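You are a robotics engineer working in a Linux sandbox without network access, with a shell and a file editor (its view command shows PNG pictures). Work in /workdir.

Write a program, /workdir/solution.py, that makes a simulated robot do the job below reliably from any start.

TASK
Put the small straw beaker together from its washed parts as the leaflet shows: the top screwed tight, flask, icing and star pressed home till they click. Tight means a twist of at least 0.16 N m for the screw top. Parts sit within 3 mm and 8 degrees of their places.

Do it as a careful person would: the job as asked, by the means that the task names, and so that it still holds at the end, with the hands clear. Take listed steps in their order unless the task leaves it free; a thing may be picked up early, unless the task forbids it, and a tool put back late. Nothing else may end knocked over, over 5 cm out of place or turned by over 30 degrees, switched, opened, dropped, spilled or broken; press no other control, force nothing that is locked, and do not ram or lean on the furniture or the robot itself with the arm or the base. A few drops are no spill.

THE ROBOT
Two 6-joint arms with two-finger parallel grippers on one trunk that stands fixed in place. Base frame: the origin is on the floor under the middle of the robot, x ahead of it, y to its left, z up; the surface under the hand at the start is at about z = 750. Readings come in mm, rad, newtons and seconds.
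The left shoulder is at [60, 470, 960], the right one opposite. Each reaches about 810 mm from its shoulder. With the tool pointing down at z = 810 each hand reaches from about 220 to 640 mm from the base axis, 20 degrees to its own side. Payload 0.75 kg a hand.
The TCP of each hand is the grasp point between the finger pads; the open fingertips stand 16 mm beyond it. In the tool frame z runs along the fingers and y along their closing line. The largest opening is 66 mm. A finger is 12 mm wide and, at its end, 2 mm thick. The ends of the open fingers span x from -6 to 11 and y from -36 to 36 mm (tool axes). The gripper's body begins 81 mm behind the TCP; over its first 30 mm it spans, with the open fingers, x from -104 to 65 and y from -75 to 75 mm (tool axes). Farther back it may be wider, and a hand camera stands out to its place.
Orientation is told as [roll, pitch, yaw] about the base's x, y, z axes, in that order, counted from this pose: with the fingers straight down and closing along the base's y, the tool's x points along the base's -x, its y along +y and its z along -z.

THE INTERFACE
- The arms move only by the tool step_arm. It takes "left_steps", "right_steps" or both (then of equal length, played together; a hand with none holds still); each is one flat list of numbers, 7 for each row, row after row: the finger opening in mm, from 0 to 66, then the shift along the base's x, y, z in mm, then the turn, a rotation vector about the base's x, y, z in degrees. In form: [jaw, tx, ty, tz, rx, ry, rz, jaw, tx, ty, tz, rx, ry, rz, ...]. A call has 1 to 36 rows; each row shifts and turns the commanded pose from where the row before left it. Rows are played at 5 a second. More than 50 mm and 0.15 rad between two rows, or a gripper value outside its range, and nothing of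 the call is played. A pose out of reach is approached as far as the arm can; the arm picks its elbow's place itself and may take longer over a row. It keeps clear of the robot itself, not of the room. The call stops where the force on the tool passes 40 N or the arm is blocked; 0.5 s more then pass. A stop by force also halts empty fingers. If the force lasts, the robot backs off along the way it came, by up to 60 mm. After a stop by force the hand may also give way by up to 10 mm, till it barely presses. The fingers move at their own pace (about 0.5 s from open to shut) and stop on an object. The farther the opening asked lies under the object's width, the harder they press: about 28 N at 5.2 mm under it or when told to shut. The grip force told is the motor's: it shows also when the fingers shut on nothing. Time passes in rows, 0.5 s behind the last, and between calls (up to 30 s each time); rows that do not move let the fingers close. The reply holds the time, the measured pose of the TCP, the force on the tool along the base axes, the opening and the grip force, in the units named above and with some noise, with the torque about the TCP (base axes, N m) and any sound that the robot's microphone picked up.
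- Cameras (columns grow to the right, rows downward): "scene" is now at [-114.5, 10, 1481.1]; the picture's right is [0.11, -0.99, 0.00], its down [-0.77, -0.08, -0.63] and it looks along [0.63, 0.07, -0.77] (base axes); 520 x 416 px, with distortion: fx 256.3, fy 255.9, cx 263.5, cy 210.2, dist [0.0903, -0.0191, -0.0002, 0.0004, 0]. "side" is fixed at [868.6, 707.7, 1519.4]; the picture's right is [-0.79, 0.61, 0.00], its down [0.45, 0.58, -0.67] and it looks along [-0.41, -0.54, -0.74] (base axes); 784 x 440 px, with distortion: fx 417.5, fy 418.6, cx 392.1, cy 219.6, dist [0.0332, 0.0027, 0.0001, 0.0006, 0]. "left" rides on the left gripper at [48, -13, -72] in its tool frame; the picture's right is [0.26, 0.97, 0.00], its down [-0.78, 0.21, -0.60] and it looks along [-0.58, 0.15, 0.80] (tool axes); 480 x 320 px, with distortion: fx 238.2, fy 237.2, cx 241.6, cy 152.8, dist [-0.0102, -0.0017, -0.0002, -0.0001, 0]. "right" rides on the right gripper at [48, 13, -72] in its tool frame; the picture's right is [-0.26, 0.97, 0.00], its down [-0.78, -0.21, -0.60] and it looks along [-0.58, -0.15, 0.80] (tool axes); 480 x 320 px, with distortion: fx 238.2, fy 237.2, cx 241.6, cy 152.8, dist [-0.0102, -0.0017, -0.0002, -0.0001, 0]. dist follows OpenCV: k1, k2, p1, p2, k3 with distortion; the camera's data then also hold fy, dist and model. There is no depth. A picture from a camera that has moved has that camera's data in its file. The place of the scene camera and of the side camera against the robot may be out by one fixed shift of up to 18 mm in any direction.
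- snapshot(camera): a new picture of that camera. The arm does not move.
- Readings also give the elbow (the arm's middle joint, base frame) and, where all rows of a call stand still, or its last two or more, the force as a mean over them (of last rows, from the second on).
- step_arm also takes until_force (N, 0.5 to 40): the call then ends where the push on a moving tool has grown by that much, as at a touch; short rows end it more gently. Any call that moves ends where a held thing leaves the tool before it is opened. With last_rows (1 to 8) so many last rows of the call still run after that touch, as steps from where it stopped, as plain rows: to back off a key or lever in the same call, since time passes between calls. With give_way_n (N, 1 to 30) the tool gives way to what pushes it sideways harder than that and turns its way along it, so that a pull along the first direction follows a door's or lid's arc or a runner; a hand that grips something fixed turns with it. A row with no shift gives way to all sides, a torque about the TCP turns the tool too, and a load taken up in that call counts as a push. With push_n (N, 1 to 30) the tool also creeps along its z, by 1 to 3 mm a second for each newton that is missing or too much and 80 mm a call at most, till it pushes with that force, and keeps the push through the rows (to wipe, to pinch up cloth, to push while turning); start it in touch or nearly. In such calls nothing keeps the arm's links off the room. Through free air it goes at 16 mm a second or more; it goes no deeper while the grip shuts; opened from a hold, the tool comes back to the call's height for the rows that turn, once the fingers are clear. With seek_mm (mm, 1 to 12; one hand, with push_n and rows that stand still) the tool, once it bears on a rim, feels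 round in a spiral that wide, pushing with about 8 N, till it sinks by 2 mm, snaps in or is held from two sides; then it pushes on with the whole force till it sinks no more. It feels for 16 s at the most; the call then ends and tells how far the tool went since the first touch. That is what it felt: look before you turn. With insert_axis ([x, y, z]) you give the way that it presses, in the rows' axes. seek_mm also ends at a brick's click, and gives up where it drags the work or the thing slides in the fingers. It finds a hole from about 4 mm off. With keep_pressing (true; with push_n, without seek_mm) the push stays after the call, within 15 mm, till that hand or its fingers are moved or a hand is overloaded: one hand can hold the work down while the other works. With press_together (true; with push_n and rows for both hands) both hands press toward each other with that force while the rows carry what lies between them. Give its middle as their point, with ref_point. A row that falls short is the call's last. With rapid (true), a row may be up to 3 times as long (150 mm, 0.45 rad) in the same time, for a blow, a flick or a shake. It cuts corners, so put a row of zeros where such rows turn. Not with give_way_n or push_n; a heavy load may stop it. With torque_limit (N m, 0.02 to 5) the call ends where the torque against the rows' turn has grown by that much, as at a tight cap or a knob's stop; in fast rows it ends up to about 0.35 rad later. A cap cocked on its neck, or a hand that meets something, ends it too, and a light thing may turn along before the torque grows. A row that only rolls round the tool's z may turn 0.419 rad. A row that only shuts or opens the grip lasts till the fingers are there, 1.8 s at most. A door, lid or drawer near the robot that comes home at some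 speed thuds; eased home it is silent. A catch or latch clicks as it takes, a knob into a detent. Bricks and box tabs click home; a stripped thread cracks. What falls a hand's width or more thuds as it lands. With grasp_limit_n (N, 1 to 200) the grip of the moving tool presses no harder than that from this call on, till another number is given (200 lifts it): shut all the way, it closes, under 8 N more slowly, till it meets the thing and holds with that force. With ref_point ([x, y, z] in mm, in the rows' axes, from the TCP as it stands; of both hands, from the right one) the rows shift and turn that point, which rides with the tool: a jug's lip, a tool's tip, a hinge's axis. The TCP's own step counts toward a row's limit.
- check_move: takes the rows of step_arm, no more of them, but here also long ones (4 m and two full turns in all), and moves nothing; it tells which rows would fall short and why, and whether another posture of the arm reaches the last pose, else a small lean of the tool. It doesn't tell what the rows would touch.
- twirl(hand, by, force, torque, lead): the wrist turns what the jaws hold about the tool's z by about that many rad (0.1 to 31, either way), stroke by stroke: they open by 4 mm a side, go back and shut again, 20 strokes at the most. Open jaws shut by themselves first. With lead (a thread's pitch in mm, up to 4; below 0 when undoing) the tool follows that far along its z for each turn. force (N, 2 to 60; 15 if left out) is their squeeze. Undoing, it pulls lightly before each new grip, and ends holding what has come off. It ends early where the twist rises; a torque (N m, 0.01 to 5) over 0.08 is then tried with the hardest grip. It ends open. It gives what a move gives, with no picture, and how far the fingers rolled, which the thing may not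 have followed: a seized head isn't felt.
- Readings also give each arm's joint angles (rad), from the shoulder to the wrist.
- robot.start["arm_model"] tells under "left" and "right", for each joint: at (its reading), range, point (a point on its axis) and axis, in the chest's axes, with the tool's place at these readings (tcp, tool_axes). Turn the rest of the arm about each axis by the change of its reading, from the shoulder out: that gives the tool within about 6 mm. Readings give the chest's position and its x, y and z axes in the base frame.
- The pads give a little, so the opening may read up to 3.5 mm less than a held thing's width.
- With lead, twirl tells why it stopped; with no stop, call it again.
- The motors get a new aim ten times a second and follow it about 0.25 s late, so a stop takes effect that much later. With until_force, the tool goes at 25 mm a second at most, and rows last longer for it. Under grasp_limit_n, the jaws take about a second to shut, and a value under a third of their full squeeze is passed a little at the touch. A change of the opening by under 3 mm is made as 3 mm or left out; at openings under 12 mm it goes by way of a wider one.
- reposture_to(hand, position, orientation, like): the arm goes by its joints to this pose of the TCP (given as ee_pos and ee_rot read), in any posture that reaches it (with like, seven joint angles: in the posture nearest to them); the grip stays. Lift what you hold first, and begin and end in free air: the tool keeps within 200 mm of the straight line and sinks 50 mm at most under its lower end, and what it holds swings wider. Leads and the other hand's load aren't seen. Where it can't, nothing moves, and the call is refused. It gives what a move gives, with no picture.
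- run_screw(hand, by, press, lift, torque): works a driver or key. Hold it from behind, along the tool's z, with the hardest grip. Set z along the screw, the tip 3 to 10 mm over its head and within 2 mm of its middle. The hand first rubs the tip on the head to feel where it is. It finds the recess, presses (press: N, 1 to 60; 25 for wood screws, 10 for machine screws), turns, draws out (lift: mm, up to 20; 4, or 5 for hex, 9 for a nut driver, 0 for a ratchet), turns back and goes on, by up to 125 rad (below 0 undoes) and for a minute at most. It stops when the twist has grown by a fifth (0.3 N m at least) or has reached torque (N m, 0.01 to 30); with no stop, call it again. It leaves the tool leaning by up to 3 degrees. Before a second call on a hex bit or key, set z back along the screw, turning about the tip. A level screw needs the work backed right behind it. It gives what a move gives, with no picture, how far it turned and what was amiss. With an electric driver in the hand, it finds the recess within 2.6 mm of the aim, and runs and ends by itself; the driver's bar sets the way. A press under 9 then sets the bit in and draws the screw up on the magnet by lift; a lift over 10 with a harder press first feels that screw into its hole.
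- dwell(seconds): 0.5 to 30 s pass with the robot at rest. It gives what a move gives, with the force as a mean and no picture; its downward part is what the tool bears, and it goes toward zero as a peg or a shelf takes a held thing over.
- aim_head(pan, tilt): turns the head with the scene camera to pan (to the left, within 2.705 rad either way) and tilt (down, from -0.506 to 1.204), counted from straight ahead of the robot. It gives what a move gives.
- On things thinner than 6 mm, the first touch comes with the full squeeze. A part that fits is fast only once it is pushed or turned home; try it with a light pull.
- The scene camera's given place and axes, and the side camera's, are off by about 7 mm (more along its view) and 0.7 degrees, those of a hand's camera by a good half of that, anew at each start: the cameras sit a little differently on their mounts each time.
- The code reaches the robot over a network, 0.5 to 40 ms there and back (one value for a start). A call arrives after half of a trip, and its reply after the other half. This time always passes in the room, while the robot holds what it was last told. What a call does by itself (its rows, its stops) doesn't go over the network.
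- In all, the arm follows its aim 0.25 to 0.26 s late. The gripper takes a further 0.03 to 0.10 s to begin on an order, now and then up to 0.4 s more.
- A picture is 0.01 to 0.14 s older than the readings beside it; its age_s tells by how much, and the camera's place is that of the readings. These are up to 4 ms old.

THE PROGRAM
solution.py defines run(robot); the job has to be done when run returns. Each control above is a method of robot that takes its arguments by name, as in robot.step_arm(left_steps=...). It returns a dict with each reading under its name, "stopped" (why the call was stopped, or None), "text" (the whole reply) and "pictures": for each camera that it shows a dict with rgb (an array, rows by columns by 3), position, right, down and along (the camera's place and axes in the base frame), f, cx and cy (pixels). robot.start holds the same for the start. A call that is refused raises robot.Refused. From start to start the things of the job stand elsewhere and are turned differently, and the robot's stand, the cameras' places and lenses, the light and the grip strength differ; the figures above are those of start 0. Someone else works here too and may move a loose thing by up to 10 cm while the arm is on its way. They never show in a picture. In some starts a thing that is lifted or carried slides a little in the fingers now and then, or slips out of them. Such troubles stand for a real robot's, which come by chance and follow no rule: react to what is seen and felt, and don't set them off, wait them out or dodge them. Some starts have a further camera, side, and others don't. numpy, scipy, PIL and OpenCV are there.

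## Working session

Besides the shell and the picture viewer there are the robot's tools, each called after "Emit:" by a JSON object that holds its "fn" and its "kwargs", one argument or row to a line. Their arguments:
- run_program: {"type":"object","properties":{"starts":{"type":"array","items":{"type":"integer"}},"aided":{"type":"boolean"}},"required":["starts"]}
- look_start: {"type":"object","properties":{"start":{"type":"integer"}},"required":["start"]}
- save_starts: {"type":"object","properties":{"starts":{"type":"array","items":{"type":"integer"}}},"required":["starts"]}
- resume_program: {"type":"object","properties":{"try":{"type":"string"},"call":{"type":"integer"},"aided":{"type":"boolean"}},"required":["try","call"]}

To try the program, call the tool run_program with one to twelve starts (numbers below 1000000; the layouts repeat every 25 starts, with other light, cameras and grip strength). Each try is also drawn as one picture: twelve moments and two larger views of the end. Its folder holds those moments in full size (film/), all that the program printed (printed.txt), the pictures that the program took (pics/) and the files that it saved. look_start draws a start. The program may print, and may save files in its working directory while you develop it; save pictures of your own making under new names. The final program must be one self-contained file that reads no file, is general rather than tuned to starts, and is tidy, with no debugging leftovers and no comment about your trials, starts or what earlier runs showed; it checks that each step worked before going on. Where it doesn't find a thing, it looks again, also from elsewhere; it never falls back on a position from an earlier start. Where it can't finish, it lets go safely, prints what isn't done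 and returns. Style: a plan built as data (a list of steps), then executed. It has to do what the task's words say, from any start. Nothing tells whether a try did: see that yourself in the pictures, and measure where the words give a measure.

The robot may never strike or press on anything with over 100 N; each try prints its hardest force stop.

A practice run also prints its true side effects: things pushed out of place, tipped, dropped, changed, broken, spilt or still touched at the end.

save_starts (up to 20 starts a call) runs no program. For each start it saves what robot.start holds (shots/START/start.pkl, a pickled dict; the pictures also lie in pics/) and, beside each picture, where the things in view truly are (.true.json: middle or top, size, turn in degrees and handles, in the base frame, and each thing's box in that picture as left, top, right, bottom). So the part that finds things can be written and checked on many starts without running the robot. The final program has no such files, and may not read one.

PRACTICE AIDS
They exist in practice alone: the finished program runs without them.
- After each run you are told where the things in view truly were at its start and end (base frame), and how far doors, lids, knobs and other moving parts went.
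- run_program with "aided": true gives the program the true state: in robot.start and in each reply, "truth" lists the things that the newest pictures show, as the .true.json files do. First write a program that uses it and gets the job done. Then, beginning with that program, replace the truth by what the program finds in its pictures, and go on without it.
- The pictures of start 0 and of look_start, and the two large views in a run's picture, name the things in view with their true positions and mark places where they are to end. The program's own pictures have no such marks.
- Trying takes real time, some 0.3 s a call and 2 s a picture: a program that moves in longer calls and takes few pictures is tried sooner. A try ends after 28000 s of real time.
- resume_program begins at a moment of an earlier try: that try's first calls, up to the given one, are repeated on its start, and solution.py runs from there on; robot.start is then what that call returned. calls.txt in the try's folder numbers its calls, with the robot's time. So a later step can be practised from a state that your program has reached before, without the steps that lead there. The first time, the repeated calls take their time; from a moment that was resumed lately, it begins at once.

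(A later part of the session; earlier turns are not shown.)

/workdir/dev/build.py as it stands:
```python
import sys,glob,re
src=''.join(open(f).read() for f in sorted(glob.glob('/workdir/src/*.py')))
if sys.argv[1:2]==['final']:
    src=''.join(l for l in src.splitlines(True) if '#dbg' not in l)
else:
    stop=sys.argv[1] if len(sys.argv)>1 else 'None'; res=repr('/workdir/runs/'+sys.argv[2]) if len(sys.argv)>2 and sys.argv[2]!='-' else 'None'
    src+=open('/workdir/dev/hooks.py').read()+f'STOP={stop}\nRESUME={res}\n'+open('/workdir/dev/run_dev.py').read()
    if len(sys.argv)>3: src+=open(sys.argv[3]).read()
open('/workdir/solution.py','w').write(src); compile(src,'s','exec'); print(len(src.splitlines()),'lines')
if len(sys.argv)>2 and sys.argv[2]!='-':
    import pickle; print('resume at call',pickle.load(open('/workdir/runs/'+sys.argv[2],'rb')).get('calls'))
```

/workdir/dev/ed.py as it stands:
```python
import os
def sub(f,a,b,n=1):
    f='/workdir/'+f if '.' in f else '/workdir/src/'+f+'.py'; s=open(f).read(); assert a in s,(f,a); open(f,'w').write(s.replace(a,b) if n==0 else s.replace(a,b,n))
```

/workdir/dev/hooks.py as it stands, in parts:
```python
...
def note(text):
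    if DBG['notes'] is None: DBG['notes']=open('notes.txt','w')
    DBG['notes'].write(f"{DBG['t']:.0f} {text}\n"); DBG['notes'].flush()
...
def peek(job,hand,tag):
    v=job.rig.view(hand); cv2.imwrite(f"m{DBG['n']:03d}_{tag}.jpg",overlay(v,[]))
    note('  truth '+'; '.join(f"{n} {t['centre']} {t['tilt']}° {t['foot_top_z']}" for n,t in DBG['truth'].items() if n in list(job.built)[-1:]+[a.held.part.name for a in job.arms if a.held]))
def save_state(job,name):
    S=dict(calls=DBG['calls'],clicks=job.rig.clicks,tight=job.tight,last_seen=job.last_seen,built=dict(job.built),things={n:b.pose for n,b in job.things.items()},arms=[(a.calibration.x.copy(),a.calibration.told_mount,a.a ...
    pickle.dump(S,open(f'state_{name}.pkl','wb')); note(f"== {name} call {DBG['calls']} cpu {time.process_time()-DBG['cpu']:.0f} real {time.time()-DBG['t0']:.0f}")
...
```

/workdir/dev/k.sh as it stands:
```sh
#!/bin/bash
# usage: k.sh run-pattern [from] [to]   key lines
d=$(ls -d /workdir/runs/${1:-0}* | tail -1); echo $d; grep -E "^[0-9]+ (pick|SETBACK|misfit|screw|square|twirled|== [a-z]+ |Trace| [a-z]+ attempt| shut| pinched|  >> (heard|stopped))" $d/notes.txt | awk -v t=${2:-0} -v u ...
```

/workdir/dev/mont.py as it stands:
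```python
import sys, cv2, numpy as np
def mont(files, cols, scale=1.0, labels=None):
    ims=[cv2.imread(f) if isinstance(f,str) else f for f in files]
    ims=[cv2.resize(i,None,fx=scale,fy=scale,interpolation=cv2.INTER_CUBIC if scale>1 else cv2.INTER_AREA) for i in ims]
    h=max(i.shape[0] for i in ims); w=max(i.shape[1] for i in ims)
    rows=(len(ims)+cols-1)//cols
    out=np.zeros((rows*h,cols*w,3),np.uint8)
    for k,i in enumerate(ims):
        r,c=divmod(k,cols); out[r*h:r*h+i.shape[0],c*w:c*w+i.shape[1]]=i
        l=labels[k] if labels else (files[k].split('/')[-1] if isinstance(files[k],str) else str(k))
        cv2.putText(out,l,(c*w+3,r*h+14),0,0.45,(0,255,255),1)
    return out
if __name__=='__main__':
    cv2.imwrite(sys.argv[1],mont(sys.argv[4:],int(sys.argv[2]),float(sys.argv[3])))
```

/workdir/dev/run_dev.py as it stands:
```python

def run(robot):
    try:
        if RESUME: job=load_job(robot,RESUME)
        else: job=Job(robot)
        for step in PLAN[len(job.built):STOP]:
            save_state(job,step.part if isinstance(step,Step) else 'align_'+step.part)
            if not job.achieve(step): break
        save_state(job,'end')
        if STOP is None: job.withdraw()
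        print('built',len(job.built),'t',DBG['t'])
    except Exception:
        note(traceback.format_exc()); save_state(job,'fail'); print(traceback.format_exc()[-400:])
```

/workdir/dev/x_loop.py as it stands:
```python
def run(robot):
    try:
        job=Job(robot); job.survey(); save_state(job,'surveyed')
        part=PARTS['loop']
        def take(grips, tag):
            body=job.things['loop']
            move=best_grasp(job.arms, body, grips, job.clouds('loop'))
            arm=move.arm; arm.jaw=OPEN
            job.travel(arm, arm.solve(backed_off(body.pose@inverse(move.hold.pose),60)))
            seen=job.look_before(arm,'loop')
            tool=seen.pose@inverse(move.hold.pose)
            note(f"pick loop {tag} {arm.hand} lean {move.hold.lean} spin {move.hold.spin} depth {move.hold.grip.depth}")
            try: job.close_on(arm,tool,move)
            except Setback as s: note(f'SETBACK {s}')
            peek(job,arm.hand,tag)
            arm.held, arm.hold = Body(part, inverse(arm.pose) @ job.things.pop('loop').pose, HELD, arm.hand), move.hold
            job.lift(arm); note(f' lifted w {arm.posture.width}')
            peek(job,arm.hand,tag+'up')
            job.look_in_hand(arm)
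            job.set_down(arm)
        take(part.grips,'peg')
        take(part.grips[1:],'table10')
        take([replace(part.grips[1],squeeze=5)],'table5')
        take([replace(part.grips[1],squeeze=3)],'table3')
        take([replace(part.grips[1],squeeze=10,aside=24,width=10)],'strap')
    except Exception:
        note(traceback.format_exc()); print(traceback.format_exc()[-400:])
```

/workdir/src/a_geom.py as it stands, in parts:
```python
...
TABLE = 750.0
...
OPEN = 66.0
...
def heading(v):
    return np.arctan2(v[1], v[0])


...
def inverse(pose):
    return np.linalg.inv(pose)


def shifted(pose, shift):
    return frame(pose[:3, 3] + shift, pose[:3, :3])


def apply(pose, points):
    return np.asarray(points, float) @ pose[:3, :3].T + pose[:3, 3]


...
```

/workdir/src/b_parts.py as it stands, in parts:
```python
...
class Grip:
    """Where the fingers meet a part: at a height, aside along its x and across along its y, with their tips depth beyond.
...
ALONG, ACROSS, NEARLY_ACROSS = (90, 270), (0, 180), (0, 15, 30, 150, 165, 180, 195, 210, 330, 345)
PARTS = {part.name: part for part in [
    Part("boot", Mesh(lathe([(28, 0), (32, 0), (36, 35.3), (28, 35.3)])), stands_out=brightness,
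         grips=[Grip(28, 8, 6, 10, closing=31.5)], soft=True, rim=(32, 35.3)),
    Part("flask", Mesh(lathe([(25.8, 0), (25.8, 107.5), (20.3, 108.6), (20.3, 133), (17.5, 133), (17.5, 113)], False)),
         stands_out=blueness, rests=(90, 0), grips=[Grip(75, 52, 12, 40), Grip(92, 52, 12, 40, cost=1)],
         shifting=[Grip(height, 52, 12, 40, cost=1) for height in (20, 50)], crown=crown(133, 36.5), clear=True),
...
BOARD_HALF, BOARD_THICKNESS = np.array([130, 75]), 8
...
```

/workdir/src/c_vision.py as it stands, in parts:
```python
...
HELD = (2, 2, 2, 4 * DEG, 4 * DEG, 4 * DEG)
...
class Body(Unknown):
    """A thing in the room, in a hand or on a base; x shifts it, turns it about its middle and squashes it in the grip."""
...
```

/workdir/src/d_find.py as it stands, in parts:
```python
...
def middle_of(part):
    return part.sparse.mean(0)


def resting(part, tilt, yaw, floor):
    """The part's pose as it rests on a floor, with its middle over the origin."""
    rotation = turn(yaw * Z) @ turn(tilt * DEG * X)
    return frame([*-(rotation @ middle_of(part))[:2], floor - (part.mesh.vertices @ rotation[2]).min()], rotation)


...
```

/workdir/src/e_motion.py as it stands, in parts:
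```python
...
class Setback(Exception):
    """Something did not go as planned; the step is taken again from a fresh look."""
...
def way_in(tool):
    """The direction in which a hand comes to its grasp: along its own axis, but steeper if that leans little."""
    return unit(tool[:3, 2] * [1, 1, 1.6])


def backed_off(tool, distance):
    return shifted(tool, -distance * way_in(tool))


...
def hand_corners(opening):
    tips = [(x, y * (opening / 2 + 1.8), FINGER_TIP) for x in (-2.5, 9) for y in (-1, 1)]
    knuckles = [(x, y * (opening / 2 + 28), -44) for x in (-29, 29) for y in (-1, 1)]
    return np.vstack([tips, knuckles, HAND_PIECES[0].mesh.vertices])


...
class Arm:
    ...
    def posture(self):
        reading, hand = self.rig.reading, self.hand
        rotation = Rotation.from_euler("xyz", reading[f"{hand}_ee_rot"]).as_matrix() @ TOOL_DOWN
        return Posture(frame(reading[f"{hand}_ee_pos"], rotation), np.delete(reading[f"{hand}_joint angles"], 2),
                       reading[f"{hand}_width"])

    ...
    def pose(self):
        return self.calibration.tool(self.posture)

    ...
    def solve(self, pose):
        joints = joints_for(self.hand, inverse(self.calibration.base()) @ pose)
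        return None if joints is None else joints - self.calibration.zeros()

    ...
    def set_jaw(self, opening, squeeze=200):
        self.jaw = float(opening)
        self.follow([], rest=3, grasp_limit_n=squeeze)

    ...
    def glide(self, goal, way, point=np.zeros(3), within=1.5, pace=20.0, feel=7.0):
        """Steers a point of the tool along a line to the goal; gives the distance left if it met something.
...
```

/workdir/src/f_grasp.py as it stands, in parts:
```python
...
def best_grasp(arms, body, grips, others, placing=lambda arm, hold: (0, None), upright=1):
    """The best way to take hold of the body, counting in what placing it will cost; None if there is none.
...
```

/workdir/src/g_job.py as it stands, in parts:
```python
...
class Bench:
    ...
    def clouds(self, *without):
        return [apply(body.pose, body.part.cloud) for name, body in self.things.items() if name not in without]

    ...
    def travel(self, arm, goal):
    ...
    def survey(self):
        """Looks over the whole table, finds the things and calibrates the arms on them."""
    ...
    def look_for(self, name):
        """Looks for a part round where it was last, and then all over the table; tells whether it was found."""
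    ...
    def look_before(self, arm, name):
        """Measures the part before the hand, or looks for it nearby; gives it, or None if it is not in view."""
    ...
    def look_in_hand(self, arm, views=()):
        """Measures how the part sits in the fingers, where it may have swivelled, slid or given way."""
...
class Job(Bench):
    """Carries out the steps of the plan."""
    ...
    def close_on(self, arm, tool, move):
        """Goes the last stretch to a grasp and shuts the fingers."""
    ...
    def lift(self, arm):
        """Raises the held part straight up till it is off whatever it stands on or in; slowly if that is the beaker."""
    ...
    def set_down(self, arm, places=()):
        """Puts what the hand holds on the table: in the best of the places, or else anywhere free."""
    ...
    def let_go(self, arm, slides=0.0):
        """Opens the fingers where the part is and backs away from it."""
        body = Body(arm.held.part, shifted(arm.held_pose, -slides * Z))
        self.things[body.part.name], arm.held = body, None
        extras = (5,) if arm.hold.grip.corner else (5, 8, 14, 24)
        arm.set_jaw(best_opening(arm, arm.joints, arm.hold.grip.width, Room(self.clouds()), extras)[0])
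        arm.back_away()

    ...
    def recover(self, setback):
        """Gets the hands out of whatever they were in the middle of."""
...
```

View /workdir/view/a.png

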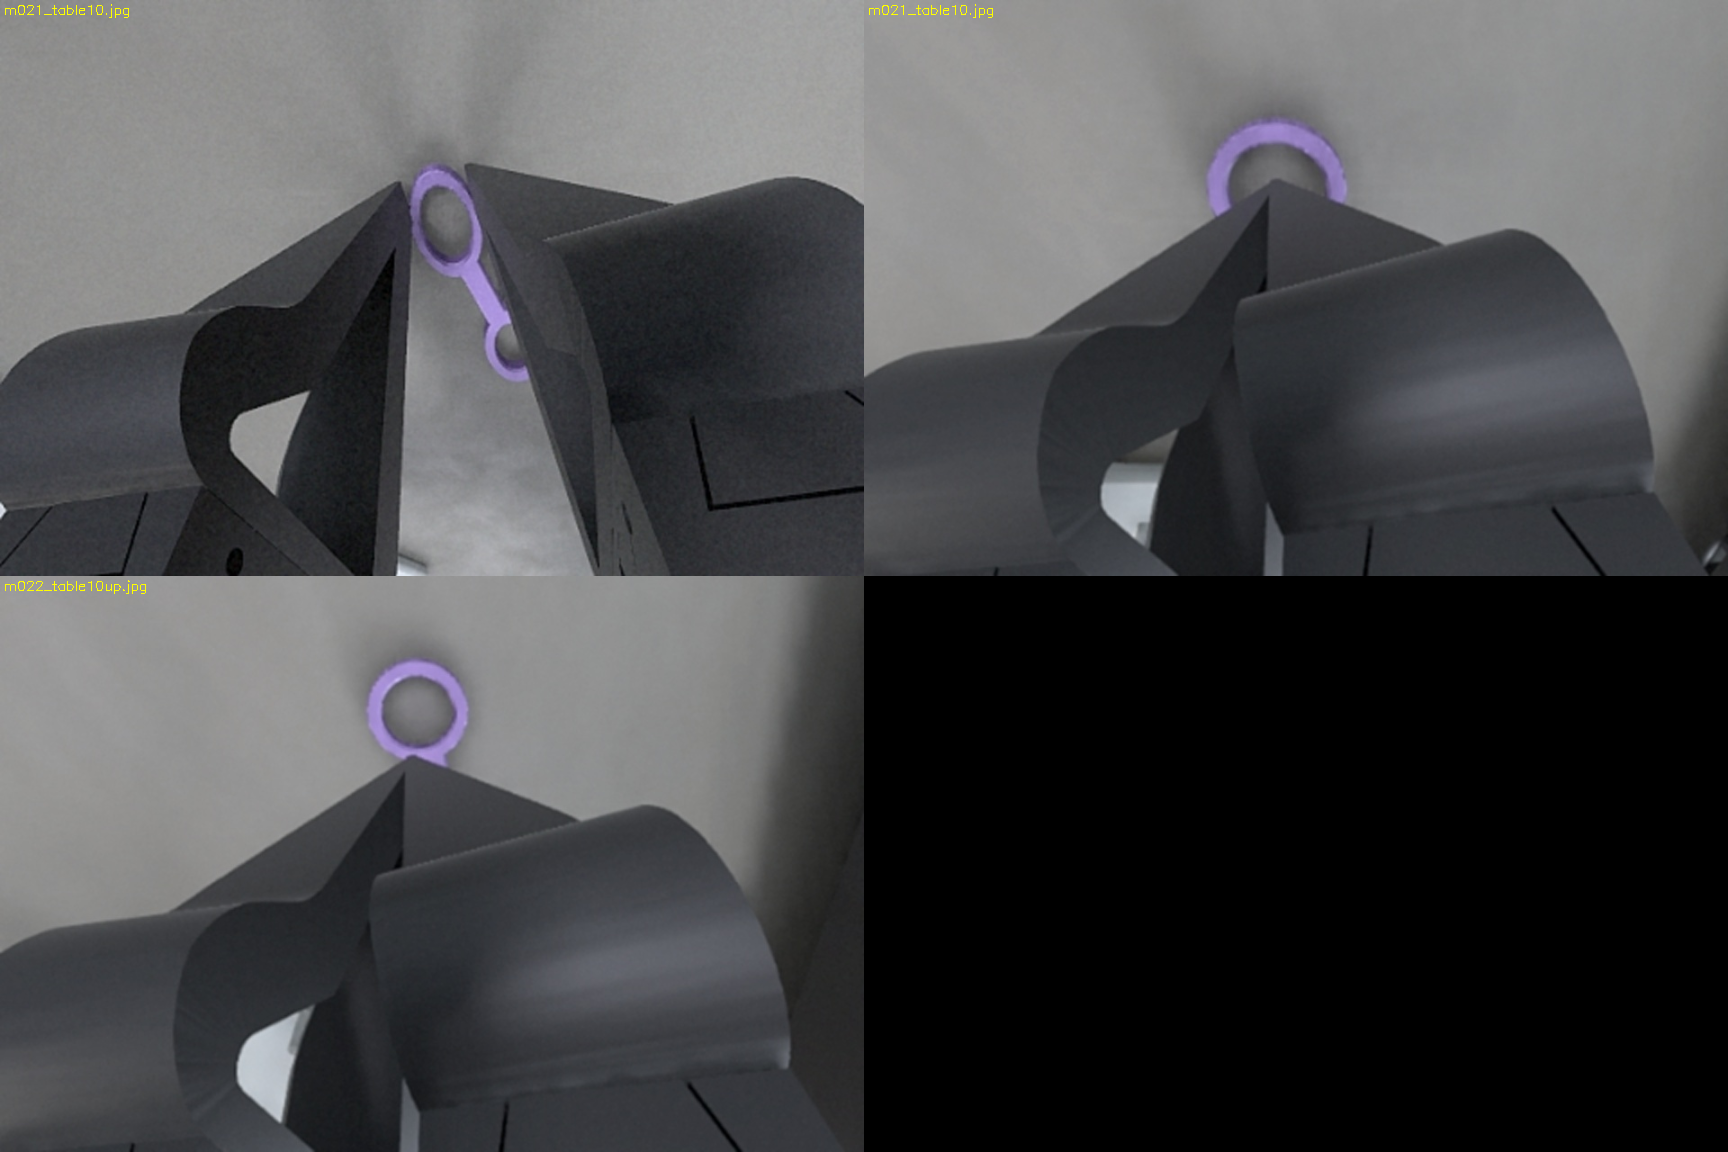

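```bash
cd /workdir/dev; cat > e1.py <<'EOF'
from ed import sub
sub('b_parts','''    closing moves the point along the closing line, to take a wall; corner moves it across the fingertip.
''','''    closing moves the point along the closing line, to take a wall; corner moves it across the fingertip.
    Where the part is thin, they feel for what it lies on.
''')
sub('b_parts','''    cant: float = 0.0
    cost: float = 0.0
''','''    cant: float = 0.0
    thin: bool = False
    cost: float = 0.0
''')
sub('g_job','''        grip, way = move.hold.grip, way_in(tool)
        arm.jaw = move.opening
        arm.glide(backed_off(tool, grip.depth + 14), way, grip.pad, within=0.9)
        if arm.glide(tool, way, grip.pad, within=1.2, pace=6) > 3:
            raise Setback("the fingers met something on their way")
        arm.set_jaw(0, grip.squeeze)
''','''        grip, way = move.hold.grip, way_in(tool)
        arm.jaw = move.opening
        arm.glide(backed_off(tool, grip.depth + 14), way, grip.pad, within=0.9)
        if arm.glide(tool, way, grip.pad, within=1.2, pace=6) > 3:
            raise Setback("the fingers met something on their way")
        if grip.thin and apply(tool, grip.pad)[2] < TABLE + BOARD_THICKNESS + 8:
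            arm.glide(shifted(tool, -6 * Z), -Z, grip.pad, within=1.5, pace=1.5, feel=3)
        arm.set_jaw(0, grip.squeeze)
''')
EOF
python e1.py; cd ..; python - <<'EOF'
s=open('dev/x_loop.py').read()
a=s.index("        take(part.grips[1:],'table10')"); b=s.index("    except Exception:\n        note(traceback")
s=s[:a]+'''        for tag,g in dict(strap=[Grip(2.6,10,1.4,15,ACROSS,aside=24,thin=True)], wall=[Grip(2.6,4,1.4,15,ACROSS,aside=48,across=a,thin=True) for a in (13,-13)], strap0=[Grip(2.6,10,1.4,25,(0,),aside=24,thin=True)], wall0=[Grip(2.6,4,1.4,25,(0,),aside=48,across=a,thin=True) for a in (13,-13)]).items():
            try: take(g,tag)
            except Exception as e:
                note(f'SETBACK {e!r}')
                if isinstance(e,Setback): job.recover(e)
                if 'loop' not in job.things: job.look_for('loop')
'''+s[b:]
open('dev/x_loop.py','w').write(s)
EOF
python dev/build.py None - dev/x_loop.py
```

```text
2556 lines
```

Emit:
{"fn": "run_program", "kwargs": {
  "starts": [436,3,18,25],
  "aided": true
}}

```text
start 436: the program ran to its end; ended at 282 s after 226 calls; force stops 0; side effects: none; picture: runs/066_start436/film.png
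truly, at the start (base frame, mm): striped boot middle [430.0, 114.0, 767.0], turned 22.0 degrees; grip band middle [283.0, 301.0, 766.0], turned -19.0 degrees; handle collar middle [336.0, -18.0, 782.0], turned 36.0 degrees; fruit sieve middle [693.0, 484.0, 801.0], turned -149.0 degrees; seal ring middle [441.0, -13.0, 774.0], turned -104.0 degrees; straw middle [478.0, -217.0, 828.0], turned -104.0 degrees; carrying loop middle [419.0, -104.0, 774.0], turned -104.0 degrees; small flask middle [592.0, 257.0, 776.0], turned 24.0 degrees; screw top middle [527.0, 442.0, 770.0], turned -139.0 degrees; icing dome middle [397.0, 327.0, 759.0], turned -132.0 degrees; small star cap middle [701.0, -221.0, 757.0], turned -30.0 degrees; drying board middle [457.0, -114.0, 791.0], turned -104.0 degrees
truly, at the end (base frame, mm): striped boot middle [430.0, 114.0, 767.0], turned 22.0 degrees; grip band middle [283.0, 301.0, 766.0], turned -19.0 degrees; handle collar middle [336.0, -18.0, 782.0], turned 36.0 degrees; fruit sieve middle [693.0, 484.0, 801.0], turned -149.0 degrees; seal ring middle [441.0, -13.0, 774.0], turned -104.0 degrees; straw middle [478.0, -217.0, 828.0], turned -104.0 degrees; carrying loop middle [301.0, -293.0, 752.0], turned 55.0 degrees; small flask middle [592.0, 257.0, 776.0], turned 24.0 degrees; screw top middle [527.0, 442.0, 770.0], turned -139.0 degrees; icing dome middle [397.0, 327.0, 759.0], turned -132.0 degrees; small star cap middle [701.0, -221.0, 757.0], turned -30.0 degrees; drying board middle [457.0, -114.0, 791.0], turned -104.0 degrees

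start 3: the program ran to its end; ended at 201 s after 144 calls; force stops 0; side effects: none; picture: runs/066_start3/film.png
truly, at the start (base frame, mm): striped boot middle [483.0, 243.0, 767.0], turned 169.0 degrees; grip band middle [367.0, 336.0, 766.0], turned -96.0 degrees; handle collar middle [658.0, -155.0, 765.0], turned 42.0 degrees; fruit sieve middle [561.0, 403.0, 801.0], turned 17.0 degrees; seal ring middle [501.0, -79.0, 774.0], turned -88.0 degrees; straw middle [594.0, -266.0, 828.0], turned -88.0 degrees; carrying loop middle [505.0, -173.0, 774.0], turned -88.0 degrees; small flask middle [371.0, 174.0, 776.0], turned -115.0 degrees; screw top middle [557.0, 99.0, 770.0], turned 160.0 degrees; icing dome middle [578.0, 294.0, 759.0], turned 70.0 degrees; small star cap middle [347.0, -37.0, 757.0], turned -48.0 degrees; drying board middle [545.0, -173.0, 791.0], turned -88.0 degrees
truly, at the end (base frame, mm): striped boot middle [483.0, 243.0, 767.0], turned 169.0 degrees; grip band middle [367.0, 336.0, 766.0], turned -96.0 degrees; handle collar middle [658.0, -155.0, 765.0], turned 42.0 degrees; fruit sieve middle [561.0, 403.0, 801.0], turned 17.0 degrees; seal ring middle [501.0, -79.0, 774.0], turned -88.0 degrees; straw middle [594.0, -266.0, 828.0], turned -88.0 degrees; carrying loop middle [327.0, -167.0, 752.0], turned -116.0 degrees; small flask middle [371.0, 174.0, 776.0], turned -115.0 degrees; screw top middle [557.0, 99.0, 770.0], turned 160.0 degrees; icing dome middle [578.0, 294.0, 759.0], turned 70.0 degrees; small star cap middle [347.0, -37.0, 757.0], turned -48.0 degrees; drying board middle [545.0, -173.0, 791.0], turned -88.0 degrees

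start 18: the program ran to its end; ended at 113 s after 50 calls; force stops 0; side effects: sip strap is still touched; picture: runs/066_start18/film.png
truly, at the start (base frame, mm): striped boot middle [550.0, 150.0, 767.0], turned -148.0 degrees; grip band middle [574.0, 259.0, 766.0], turned -124.0 degrees; handle collar middle [692.0, -208.0, 782.0], turned 17.0 degrees; fruit sieve middle [472.0, 296.0, 801.0], turned -13.0 degrees; seal ring middle [513.0, -37.0, 774.0], turned -92.0 degrees; straw middle [591.0, -230.0, 828.0], turned -92.0 degrees; carrying loop middle [509.0, -131.0, 774.0], turned -92.0 degrees; small flask middle [357.0, 365.0, 776.0], turned -154.0 degrees; screw top middle [362.0, 213.0, 770.0], turned -85.0 degrees; icing dome middle [644.0, 398.0, 759.0], turned 39.0 degrees; small star cap middle [326.0, -119.0, 757.0], turned -37.0 degrees; drying board middle [549.0, -133.0, 791.0], turned -92.0 degrees
truly, at the end (base frame, mm): striped boot middle [550.0, 150.0, 767.0], turned -148.0 degrees; grip band middle [574.0, 259.0, 766.0], turned -124.0 degrees; handle collar middle [692.0, -208.0, 782.0], turned 17.0 degrees; fruit sieve middle [472.0, 296.0, 801.0], turned -13.0 degrees; seal ring middle [513.0, -37.0, 774.0], turned -92.0 degrees; straw middle [591.0, -230.0, 828.0], turned -92.0 degrees; carrying loop middle [507.0, -133.0, 814.0], turned -94.0 degrees; small flask middle [357.0, 365.0, 776.0], turned -154.0 degrees; screw top middle [362.0, 213.0, 770.0], turned -85.0 degrees; icing dome middle [644.0, 398.0, 759.0], turned 39.0 degrees; small star cap middle [326.0, -119.0, 757.0], turned -37.0 degrees; drying board middle [549.0, -133.0, 791.0], turned -92.0 degrees; leaflet middle [756.0, 111.0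, 883.0], turned -88.0 degrees
ceback (most recent call last):
  File "solution.py", line 2548, in run
    take(part.grips,'peg')
    ~~~~^^^^^^^^^^^^^^^^^^
  File "solution.py", line 2547, in take
    job.set_down(arm)
    ~~~~~~~~~~~~^^^^^
  File "solution.py", line 2032, in set_down
    raise Setback(f"the {arm.held.part.name} cannot be laid down as it is held")
<run_path>.Setback: the loop cannot be laid down as it is held

start 25: the program ran to its end; ended at 184 s after 117 calls; force stops 0; side effects: none; picture: runs/066_start25/film.png
truly, at the start (base frame, mm): striped boot middle [393.0, 200.0, 767.0], turned -32.0 degrees; grip band middle [623.0, 553.0, 766.0], turned 165.0 degrees; handle collar middle [380.0, -79.0, 782.0], turned 105.0 degrees; fruit sieve middle [532.0, 298.0, 801.0], turned 67.0 degrees; seal ring middle [523.0, -30.0, 774.0], turned -95.0 degrees; straw middle [592.0, -226.0, 828.0], turned -95.0 degrees; carrying loop middle [515.0, -123.0, 774.0], turned -95.0 degrees; small flask middle [431.0, 482.0, 776.0], turned -87.0 degrees; screw top middle [542.0, 65.0, 770.0], turned 173.0 degrees; icing dome middle [528.0, 497.0, 759.0], turned -134.0 degrees; small star cap middle [374.0, -298.0, 757.0], turned 24.0 degrees; drying board middle [555.0, -128.0, 791.0], turned -95.0 degrees
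truly, at the end (base frame, mm): striped boot middle [393.0, 200.0, 767.0], turned -32.0 degrees; grip band middle [623.0, 553.0, 766.0], turned 165.0 degrees; handle collar middle [380.0, -79.0, 782.0], turned 105.0 degrees; fruit sieve middle [532.0, 298.0, 801.0], turned 67.0 degrees; seal ring middle [523.0, -30.0, 774.0], turned -95.0 degrees; straw middle [592.0, -226.0, 828.0], turned -95.0 degrees; carrying loop middle [298.0, 76.0, 752.0], turned -32.0 degrees; small flask middle [431.0, 482.0, 776.0], turned -87.0 degrees; screw top middle [542.0, 65.0, 770.0], turned 173.0 degrees; icing dome middle [528.0, 497.0, 759.0], turned -134.0 degrees; small star cap middle [374.0, -298.0, 757.0], turned 24.0 degrees; drying board middle [555.0, -128.0, 791.0], turned -95.0 degrees
```

```bash
cd /workdir; for d in runs/066*; do echo $d; grep -E "pick loop|shut|met at|lifted|SETBACK|>>|m0.* loop" $d/notes.txt | cut -c1-170; done
```

```text
runs/066_start18
95   m015 0.88 loop at [ 514.  -104.7  773. ] tilt 0.7 d [ 0.1 -1.2  0.4] [ 0.4 -0.4 -0.3] sq -0.00 true-est [-4.3 -2.3 -0.9] tilt 0
95 pick loop peg right lean 10 spin 180 depth 4
108  shut 29.4 force 9.3 at (np.float64(-2.9489118300070434), array([1.35706374, 0.79328266, 0.10171495]))
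112  lifted w 29.4
112   m018 0.89 loop at [ 512.1 -106.1  813. ] tilt 1.8 d [-0.1 -0.   0.1] [ 0.2 -0.1 -0. ] sq 0.01 true-est [-3.7 -3.  -1.8] tilt 2
runs/066_start25
95   m015 0.91 loop at [518.1 -96.  772.8] tilt 0.9 d [ 0.3  0.4 -0. ] [ 1.  -0.5  0.5] sq 0.00 true-est [-1.2 -3.1 -0.6] tilt 0
95 pick loop peg right lean 10 spin 180 depth 4
111  shut 29.5 force 8.1 at (np.float64(-1.9884291069877738), array([-1.23268413,  0.02247107, -0.01521642]))
115  lifted w 29.5
115   m018 0.94 loop at [518.3 -96.  816.9] tilt 0.9 d [ 0.1  0.  -0.2] [ 0.1  0.1 -0. ] sq 0.00 true-est [ 1.2 -2.1 -1.1] tilt 1
120   m019 0.89 loop at [307.   24.8 801.9] tilt 0.3 d [ 0.1  0.  -0.2] [-0.   0.1  0. ] sq 0.01 true-est [ 2.4 -0.8 -1.9] tilt 1
125    met at 9.5 push 20.0 free 1.2
143   m020 0.66 loop at [302.3  32.2 758. ] tilt 0.9 d [ 2.   7.2 -0.8] [ 0.6 -0.2  1.6] sq -0.00 true-est [ 0.3 -7.2 -7.7] tilt 0
143 pick loop strap left lean 10 spin 0 depth 1.4
162  shut 4.2 force 16.5 at (np.float64(-7.990786235196033), array([ 1.0387821 , -2.8307402 ,  0.28595576]))
162 SETBACK the fingers missed
166  lifted w 4.2
166   m023 0.92 loop at [300.7  32.  785.8] tilt 1.6 d [ 0.4 -0.7  1. ] [0.1 5.3 1.3] sq 0.48 true-est [ 0.2 -3.   1.7] tilt 1
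171   m024 0.92 loop at [277.7  91.3 790.2] tilt 2.9 d [-0.   0.2  0.2] [-0.1 -0.2 -0.1] sq 0.48 true-est [-0.6 -4.5  1.2] tilt 3
178    met at 0.0 push 7.6 free 1.3
184 SETBACK AttributeError("'NoneType' object has no attribute 'arm'")
184 SETBACK AttributeError("'NoneType' object has no attribute 'arm'")
184 SETBACK AttributeError("'NoneType' object has no attribute 'arm'")
runs/066_start3
95   m015 0.89 loop at [ 510.5 -151.7  773.2] tilt 0.3 d [ 0.4 -1.2  0.3] [ 0.6 -0.7 -0.4] sq -0.00 true-est [-6.5  2.7 -1.2] tilt 0
95 pick loop peg right lean 0 spin 180 depth 4
105  shut 29.4 force 9.5 at (np.float64(0.16711543589867733), array([-2.67728098e-01, -4.31611494e-01, -1.55128078e-04]))
110  lifted w 29.4
110   m018 0.97 loop at [ 510.2 -147.8  818.4] tilt 0.3 d [-0.  -0.   0.1] [ 0.  -0.1 -0. ] sq 0.00 true-est [-4.7  0.7 -1.4] tilt 0
114   m019 0.93 loop at [ 347.4 -147.3  801.7] tilt 1.1 d [ 0.  0. -0.] [-0.  0. -0.] sq 0.01 true-est [-4.2  1.  -0.4] tilt 1
119    met at 4.4 push 8.1 free 1.0
126   m020 0.82 loop at [ 342.4 -151.6  751.1] tilt 0.3 d [ 1.2 -1.6 -1.9] [-0.3  0.3 -0. ] sq 0.00 true-est [-5.3  2.3 -1.3] tilt 0
126 pick loop strap right lean 0 spin 180 depth 1.4
136    met at 3.9 push 8.6 free 1.9
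139  shut 4.3 force 16.6 at (np.float64(-0.8091225401374117), array([-2.4590336 , -2.08912005,  0.00433971]))
139 SETBACK the fingers missed
144  lifted w 4.3
144   m023 0.94 loop at [ 344.5 -149.6  794.1] tilt 2.2 d [-0.  -0.3 -0.3] [-0.7 -0.3 -0.3] sq 0.50 true-est [-4.7  0.5  0.3] tilt 0
146   m024 0.93 loop at [ 339.4 -149.7  796.2] tilt 0.5 d [-0.  -0.   0.1] [-0.1  0.   0. ] sq 0.49 true-est [-4.5  0.6  0.8] tilt 2
153    met at 1.4 push 8.5 free 1.3
162   m025 0.78 loop at [ 343.9 -150.   749.8] tilt 0.8 d [ 0.6 -1.5 -0.4] [ 0.3 -0.3 -0.7] sq 0.00 true-est [-5.7  1.7  0.4] tilt 0
162 pick loop wall right lean 0 spin 180 depth 1.4
171    met at 5.5 push 5.3 free 0.5
174  shut 1.7 force 17.8 at (np.float64(0.745071665918764), array([-0.738468  , -1.97232062, -0.01851729]))
178  lifted w 1.7
178   m028 0.22 loop at [ 340.3 -156.1  815.7] tilt 38.5 d [0.1 0.1 0.1] [ 0.6 -0.7 -0.1] sq 0.05 true-est [-5.7  5.7 -6.5] tilt 0
184   m029 0.25 loop at [ 339.  -157.2  824.1] tilt 36.1 d [ 0.5  0.1 -0.1] [ 0.8 -0.  -0.2] sq 0.06 true-est [ -3.6   7.1 -14.7] tilt 1
201 SETBACK AttributeError("'NoneType' object has no attribute 'arm'")
201 SETBACK AttributeError("'NoneType' object has no attribute 'arm'")
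runs/066_start436
94   m015 0.85 loop at [421.3 -81.1 772.8] tilt 0.6 d [-0.7 -0.2  0.5] [ 0.5 -0.8 -0.1] sq 0.00 true-est [ 3.4  0.4 -0.7] tilt 0
94 pick loop peg right lean 0 spin 180 depth 4
105  shut 29.4 force 9.8 at (np.float64(0.444517415092495), array([-0.5757932 , -0.75863915, -0.00615242]))
109  lifted w 29.4
109   m018 0.94 loop at [422.9 -81.3 814.2] tilt 2.4 d [ 0.  0. -0.] [0.1 0.1 0. ] sq 0.00 true-est [ 2.4  1.4 -1.3] tilt 2
114   m019 0.87 loop at [ 293.6 -275.9  799. ] tilt 2.8 d [ 0. -0. -0.] [0. 0. 0.] sq 0.01 true-est [ 2.4  3.  -1.2] tilt 2
118    met at 5.8 push 17.0 free 0.9
126   m020 0.85 loop at [ 286.7 -278.9  752. ] tilt 1.2 d [-1.8  1.  -2.1] [-0.2 -0.9 -0.5] sq -0.00 true-est [ 3.6  1.8 -2.5] tilt 0
126 pick loop strap right lean 0 spin 180 depth 1.4
136    met at 3.6 push 9.4 free 0.9
139  shut 4.2 force 16.9 at (np.float64(-2.3290488389434825), array([-0.34976388,  0.42667019, -0.0059057 ]))
139 SETBACK the fingers missed
144  lifted w 4.2
144   m023 0.93 loop at [ 284.  -283.4  793.7] tilt 8.3 d [ 0. -0. -0.] [ 2.4 -0.2  0.4] sq 0.49 true-est [ 1.8  2.7 -0.7] tilt 0
147   m024 0.90 loop at [ 310.8 -278.4  798.3] tilt 2.5 d [ 0.1 -0.  -0.3] [0.3 0.6 0.4] sq 0.51 true-est [ 2.1  2.1 -1.4] tilt 8
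151    met at 4.1 push 8.7 free 0.5
159   m025 0.79 loop at [ 310.1 -277.6  751.6] tilt 0.4 d [-1.2  1.7 -1.2] [-0.1 -0.   1.6] sq -0.00 true-est [ 3.4  1.7 -1.7] tilt 0
159 pick loop wall right lean 0 spin 180 depth 1.4
172    met at 3.8 push 7.0 free 1.2
175  shut 1.8 force 17.4 at (np.float64(-1.2338892210248718), array([-1.83829593,  0.77019387, -0.00848514]))
179  lifted w 1.8
179   m028 0.16 loop at [ 303.8 -282.6  778.3] tilt 12.0 d [0.2 0.1 0. ] [-0.7 -0.1  0.2] sq 0.01 true-est [5.3 3.4 8.8] tilt 0
186   m029 0.13 loop at [ 299.9 -277.5  783.7] tilt 10.0 d [0.2 0.1 0.1] [-0.8 -0.6  0.2] sq 0.01 true-est [4.1 3.8 9.2] tilt 1
196    met at 2.9 push 9.9 free 1.3
208   m030 0.90 loop at [ 301.1 -278.1  750.3] tilt 0.6 d [ 0.2 -0.9 -1. ] [-0.5  0.3 -2.5] sq 0.00 true-est [ 4.   4.  -0.6] tilt 0
208 pick loop strap0 right lean 0 spin 0 depth 1.4
216    met at 5.5 push 8.9 free 0.9
218  shut 3.6 force 32.6 at (np.float64(0.962286073797123), array([-2.49756463, -1.83367529,  0.01779626]))
218 SETBACK the fingers missed
223  lifted w 3.6
223   m033 0.85 loop at [ 302.  -276.5  790.9] tilt 6.5 d [ 0.1  0.1 -0.6] [-1.8 -1.  -0.4] sq 0.48 true-est [3.9 3.3 1.8] tilt 0
228   m034 0.94 loop at [ 276.9 -299.7  798.7] tilt 1.4 d [ 0.1  0.2 -0.6] [-0.   0.6  0.2] sq 0.48 true-est [2.1 3.2 0.7] tilt 6
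234    met at 1.0 push 10.6 free 3.1
242   m035 0.83 loop at [ 274.7 -299.4  749.6] tilt 0.7 d [-0.5  1.6  0.2] [-0.1 -1.1 -0.2] sq 0.00 true-est [2.4 2.6 0.1] tilt 0
242 pick loop wall0 right lean 0 spin 0 depth 1.4
252    met at 5.6 push 12.8 free 1.0
254  shut 1.5 force 24.2 at (np.float64(-0.14380408970051842), array([-1.95252586, -1.74860083, -0.00268149]))
258  lifted w 1.5
258   m038 0.25 loop at [ 276.5 -298.9  793.7] tilt 2.2 d [-0.1 -0.1 -0.1] [ 0.1 -0.1  0.8] sq 0.00 true-est [2.6 6.3 0.3] tilt 1
266   m039 0.24 loop at [ 289.6 -319.6  791.3] tilt 13.7 d [-0.1 -0.2 -0.1] [-0.4 -0.6  0.4] sq 0.05 true-est [-0.9  4.4  2. ] tilt 1
276    met at 1.5 push 7.3 free 1.4
```

```bash
cd /workdir; python dev/mont.py view/a.png 3 0.65 runs/066_start3/m*_strapup.jpg runs/066_start3/m*_wallup.jpg runs/066_start436/m*_wallup.jpg runs/066_start436/m*_strap0up.jpg runs/066_start436/m*_wall0.jpg runs/066_start436/m*_wall0up.jpg
```

```text
(no output)
```

View /workdir/view/a.png

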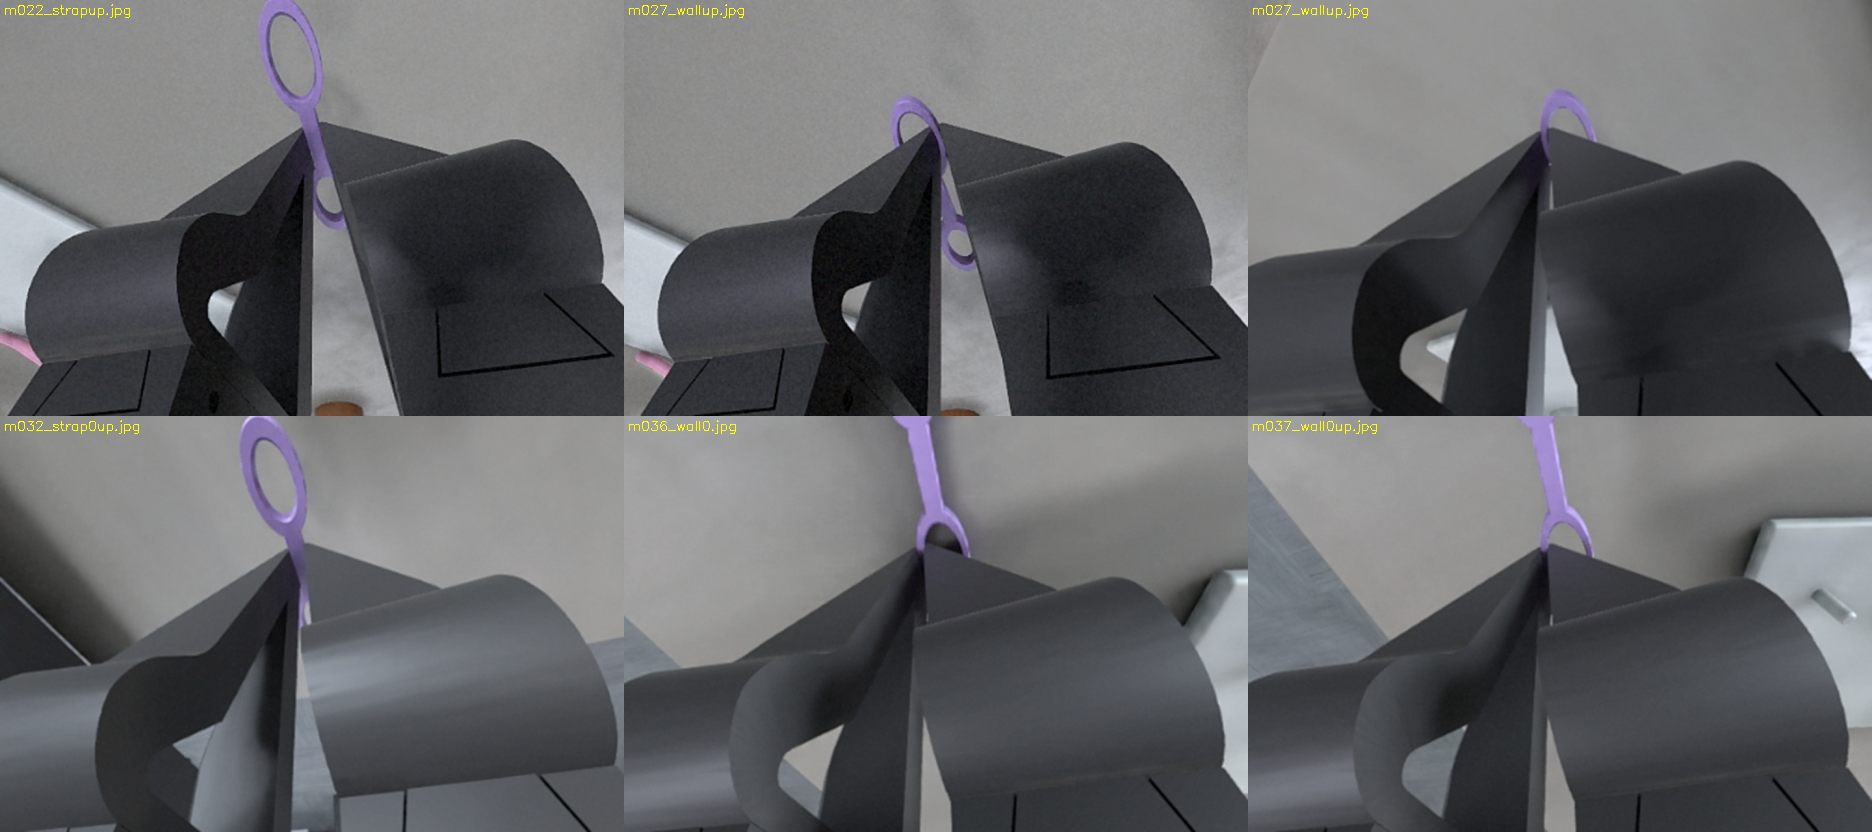

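```bash
cd /workdir/dev; cat > e1.py <<'EOF'
from ed import sub
sub('g_job','''30, -7)''','''30, -12)''')
sub('g_job','''within=3, pace=12, feel=5)
        self.let_go(arm)
''','''within=3, pace=12, feel=5)
        part, fingers = (apply(arm.pose, points)[:, 2].min() for points in (arm.load, hand_corners(arm.posture.width)))
        self.let_go(arm, max(part - fingers, 0))
''')
EOF
python e1.py; cd ..; cat > dev/x_loop.py <<'EOF'

def run(robot):
    try:
        job=Job(robot); job.survey(); save_state(job,'surveyed')
        part=PARTS['loop']
        def take(grips, tag, jaw=0):
            body=job.things['loop']
            move=best_grasp(job.arms, body, grips, job.clouds('loop'))
            arm=move.arm; arm.jaw=OPEN
            job.travel(arm, arm.solve(backed_off(body.pose@inverse(move.hold.pose),60)))
            seen=job.look_before(arm,'loop')
            tool=seen.pose@inverse(move.hold.pose)
            note(f"pick loop {tag} {arm.hand} lean {move.hold.lean} spin {move.hold.spin} depth {move.hold.grip.depth}")
            old=arm.set_jaw
            arm.set_jaw=lambda o,s=200: old(o or jaw,s)
            try: job.close_on(arm,tool,move)
            except Setback as s: note(f'SETBACK {s}')
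            arm.set_jaw=old
            arm.held, arm.hold = Body(part, inverse(arm.pose) @ job.things.pop('loop').pose, HELD, arm.hand, 0.1), move.hold
            job.lift(arm); note(f' lifted w {arm.posture.width}')
            peek(job,arm.hand,tag+'up')
            job.look_in_hand(arm)
            job.set_down(arm)
        take(part.grips[1:],'peg')
        G=lambda sq: [Grip(2.6,30,1.4,sq,ACROSS,aside=48,thin=True)]
        for tag,g,jaw in [('end',[Grip(2.6,4,1.4,15,ALONG,aside=61,thin=True)],0),('lim1',G(1),0),('lim2',G(2),0),('pos28',G(200),28),('pos27',G(200),27),('pos285',G(200),28.7)]:
            try:
                job.things['loop']=Body(part,shifted(resting(part,0,heading(job.things['loop'].pose[:,0]),TABLE),apply(job.things['loop'].pose,middle_of(part))*[1,1,0]))
                take(g,tag,jaw)
            except Exception as e:
                note(f'SETBACK {e!r}')
                if isinstance(e,Setback): job.recover(e)
                if 'loop' not in job.things: job.look_for('loop')
    except Exception:
        note(traceback.format_exc()); print(traceback.format_exc()[-400:])
EOF
python dev/build.py None - dev/x_loop.py; dev/k.sh 063_start437 1000 | tail -12; grep -E "misfit line|pick swing|shut" runs/063_start437/notes.txt | tail -32 | cut -c1-150
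```

```text
2562 lines
 | hop attempt 0: 2.2 | misfit straw [0.4 0.9 0.5 0. ] support 0.91
1022 == loop call 955 real 2592 | 1022 pick loop right cost 0.8 lean 0 open 54 | shut 29.4 | loop attempt: 7.1 of 11.6 left; [-0.3 0.6 0. ] | hop attempt 0: 0.0 | misfit loop [0.6 0.4 1.1 0.5] support 0.94
1088 == icing call 1012 real 2663 | 1088 pick icing left cost 4.0 lean 20 open 66.0 | shut 50.2 | icing attempt: 21.0 of 25.0 left; [0.4 0. 0. ] | hop attempt 0: 2.2 | >> heard: snap | misfit icing [0.6 0.2 0.9 0. ] support 0.88
1175 == star call 1085 real 2791 | 1175 pick star right cost 9.2 lean -100 open 64 | shut 38.4 | star attempt: 16.4 of 20.0 left; [-0.5 -0.3 0. ] | hop attempt 0: 2.1 | >> heard: snap | misfit star [-1.7 0.4 0.7 15. ] support 0.89 | misfit line loop [7.8] collar -177.4/-177.0 loop 168.5/168.0 star 160.6/161.0 | 1270 pick swing loop right cost 1.2 lean -10 spin 345 at 2.1 48 | shut 27.8 | misfit line loop [2.9] collar -177.2/-177.0 loop 163.9/164.0 star 161.0/161.0 | misfit line collar [18.8 21.8] collar -177.2/-177.0 loop 164.0/164.0 star 161.0/161.0 | 1324 pick swing collar right cost 1.4 lean -20 spin 180 at -29 -61.6 | shut 7.7 | misfit line collar [4.6 7.4] collar 168.0/168.0 loop 163.4/164.0 star 160.6/160.0
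1366 SETBACK collar: the collar is out of line | misfit line collar [4.6 8. ] collar 167.9/168.0 loop 163.3/164.0 star 160.0/160.0 | 1378 pick swing collar right cost 1.3 lean -20 spin 180 at -29 -61.6 | shut 8.0 | misfit line collar [2.2 8. ] collar -17.4/163.0 loop 160.4/158.0 star 154.6/154.0
1419 SETBACK collar: the collar is out of line | misfit line collar [4.4 8.3] collar 162.5/163.0 loop 158.1/158.0 star 154.2/154.0 | 1432 pick swing collar right cost 1.3 lean -20 spin 180 at -29 -61.6 | shut 7.7 | misfit line collar [2.4 8. ] collar -23.3/157.0 loop 154.3/153.0 star 148.7/148.0
1474 SETBACK collar: the collar is out of line | misfit line collar [3.5 7.9] collar 156.6/157.0 loop 153.1/153.0 star 148.7/148.0 | 1486 pick swing collar right cost 1.3 lean -20 spin 180 at -29 -61.6 | shut 7.4 | misfit line collar [2.6 8.6] collar 152.2/152.0 loop 149.6/149.0 star 143.5/144.0
1528 SETBACK collar: the collar is out of line | misfit line collar [3.7 8.5] collar -27.9/152.0 loop 148.4/149.0 star 143.7/144.0 | 1541 pick swing collar right cost 1.3 lean -20 spin 0 at -29 61.6 | shut 7.4 | misfit line collar [2.5 8.5] collar -33.0/147.0 loop 144.5/144.0 star 138.5/138.0
1584 SETBACK collar: the collar is out of line | misfit line collar [3.6 8.7] collar 147.0/147.0 loop 143.4/144.0 star 138.3/138.0 | 1596 pick swing collar right cost 1.3 lean -20 spin 180 at -29 -61.6 | shut 7.4 | misfit line collar [1.7 8.3] collar -38.7/141.0 loop 139.6/139.0 star 133.0/133.0
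1639 SETBACK collar: the collar is out of line | misfit line collar [2.8 8.3] collar 141.3/141.0 loop 138.5/139.0 star 133.1/133.0 | 1651 pick swing collar right cost 1.3 lean -20 spin 180 at -29 -61.6 | shut 7.4 | misfit line collar [1.5 8. ] collar -43.0/137.0 loop 135.5/135.0 star 129.0/129.0
1693 SETBACK collar: the collar is out of line
1693 == end call 1434 real 3385
1270 misfit line loop [7.8] collar -177.4/-177.0 loop 168.5/168.0 star 160.6/161.0
1270 pick swing loop right cost 1.2 lean -10 spin 345 at 2.1 48
1298  shut 27.8 force 6.7 at (np.float64(-2.7199969272990736), array([-0.98067389,  2.16686736, -0.21112485]))
1312 misfit line loop [2.9] collar -177.2/-177.0 loop 163.9/164.0 star 161.0/161.0
1324 misfit line collar [18.8 21.8] collar -177.2/-177.0 loop 164.0/164.0 star 161.0/161.0
1324 pick swing collar right cost 1.4 lean -20 spin 180 at -29 -61.6
1351  shut 7.7 force 6.0 at (np.float64(-3.6340989796026624), array([ 2.20089231,  1.08615036, -0.43904384]))
1366 misfit line collar [4.6 7.4] collar 168.0/168.0 loop 163.4/164.0 star 160.6/160.0
1378 misfit line collar [4.6 8. ] collar 167.9/168.0 loop 163.3/164.0 star 160.0/160.0
1378 pick swing collar right cost 1.3 lean -20 spin 180 at -29 -61.6
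1404  shut 8.0 force 4.5 at (np.float64(-1.787216737088849), array([ 2.14115559,  1.44337167, -0.35147254]))
1419 misfit line collar [2.2 8. ] collar -17.4/163.0 loop 160.4/158.0 star 154.6/154.0
1432 misfit line collar [4.4 8.3] collar 162.5/163.0 loop 158.1/158.0 star 154.2/154.0
1432 pick swing collar right cost 1.3 lean -20 spin 180 at -29 -61.6
1458  shut 7.7 force 7.7 at (np.float64(-2.666580756305446), array([0.16015426, 0.59543244, 0.0220612 ]))
1474 misfit line collar [2.4 8. ] collar -23.3/157.0 loop 154.3/153.0 star 148.7/148.0
1486 misfit line collar [3.5 7.9] collar 156.6/157.0 loop 153.1/153.0 star 148.7/148.0
1486 pick swing collar right cost 1.3 lean -20 spin 180 at -29 -61.6
1513  shut 7.4 force 20.1 at (np.float64(-2.485584286381392), array([ 2.34393389,  0.04978066, -0.46174823]))
1528 misfit line collar [2.6 8.6] collar 152.2/152.0 loop 149.6/149.0 star 143.5/144.0
1541 misfit line collar [3.7 8.5] collar -27.9/152.0 loop 148.4/149.0 star 143.7/144.0
1541 pick swing collar right cost 1.3 lean -20 spin 0 at -29 61.6
1568  shut 7.4 force 22.6 at (np.float64(-2.6503140771685225), array([ 2.36838813,  0.17501244, -0.42032381]))
1584 misfit line collar [2.5 8.5] collar -33.0/147.0 loop 144.5/144.0 star 138.5/138.0
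1596 misfit line collar [3.6 8.7] collar 147.0/147.0 loop 143.4/144.0 star 138.3/138.0
1596 pick swing collar right cost 1.3 lean -20 spin 180 at -29 -61.6
1623  shut 7.4 force 16.8 at (np.float64(-2.5174321873957677), array([ 1.43970157,  0.36888444, -0.19934873]))
1639 misfit line collar [1.7 8.3] collar -38.7/141.0 loop 139.6/139.0 star 133.0/133.0
1651 misfit line collar [2.8 8.3] collar 141.3/141.0 loop 138.5/139.0 star 133.1/133.0
1651 pick swing collar right cost 1.3 lean -20 spin 180 at -29 -61.6
1676  shut 7.4 force 17.1 at (np.float64(-1.7232498942713608), array([ 0.94483484,  0.10374025, -0.13583647]))
1693 misfit line collar [1.5 8. ] collar -43.0/137.0 loop 135.5/135.0 star 129.0/129.0
```

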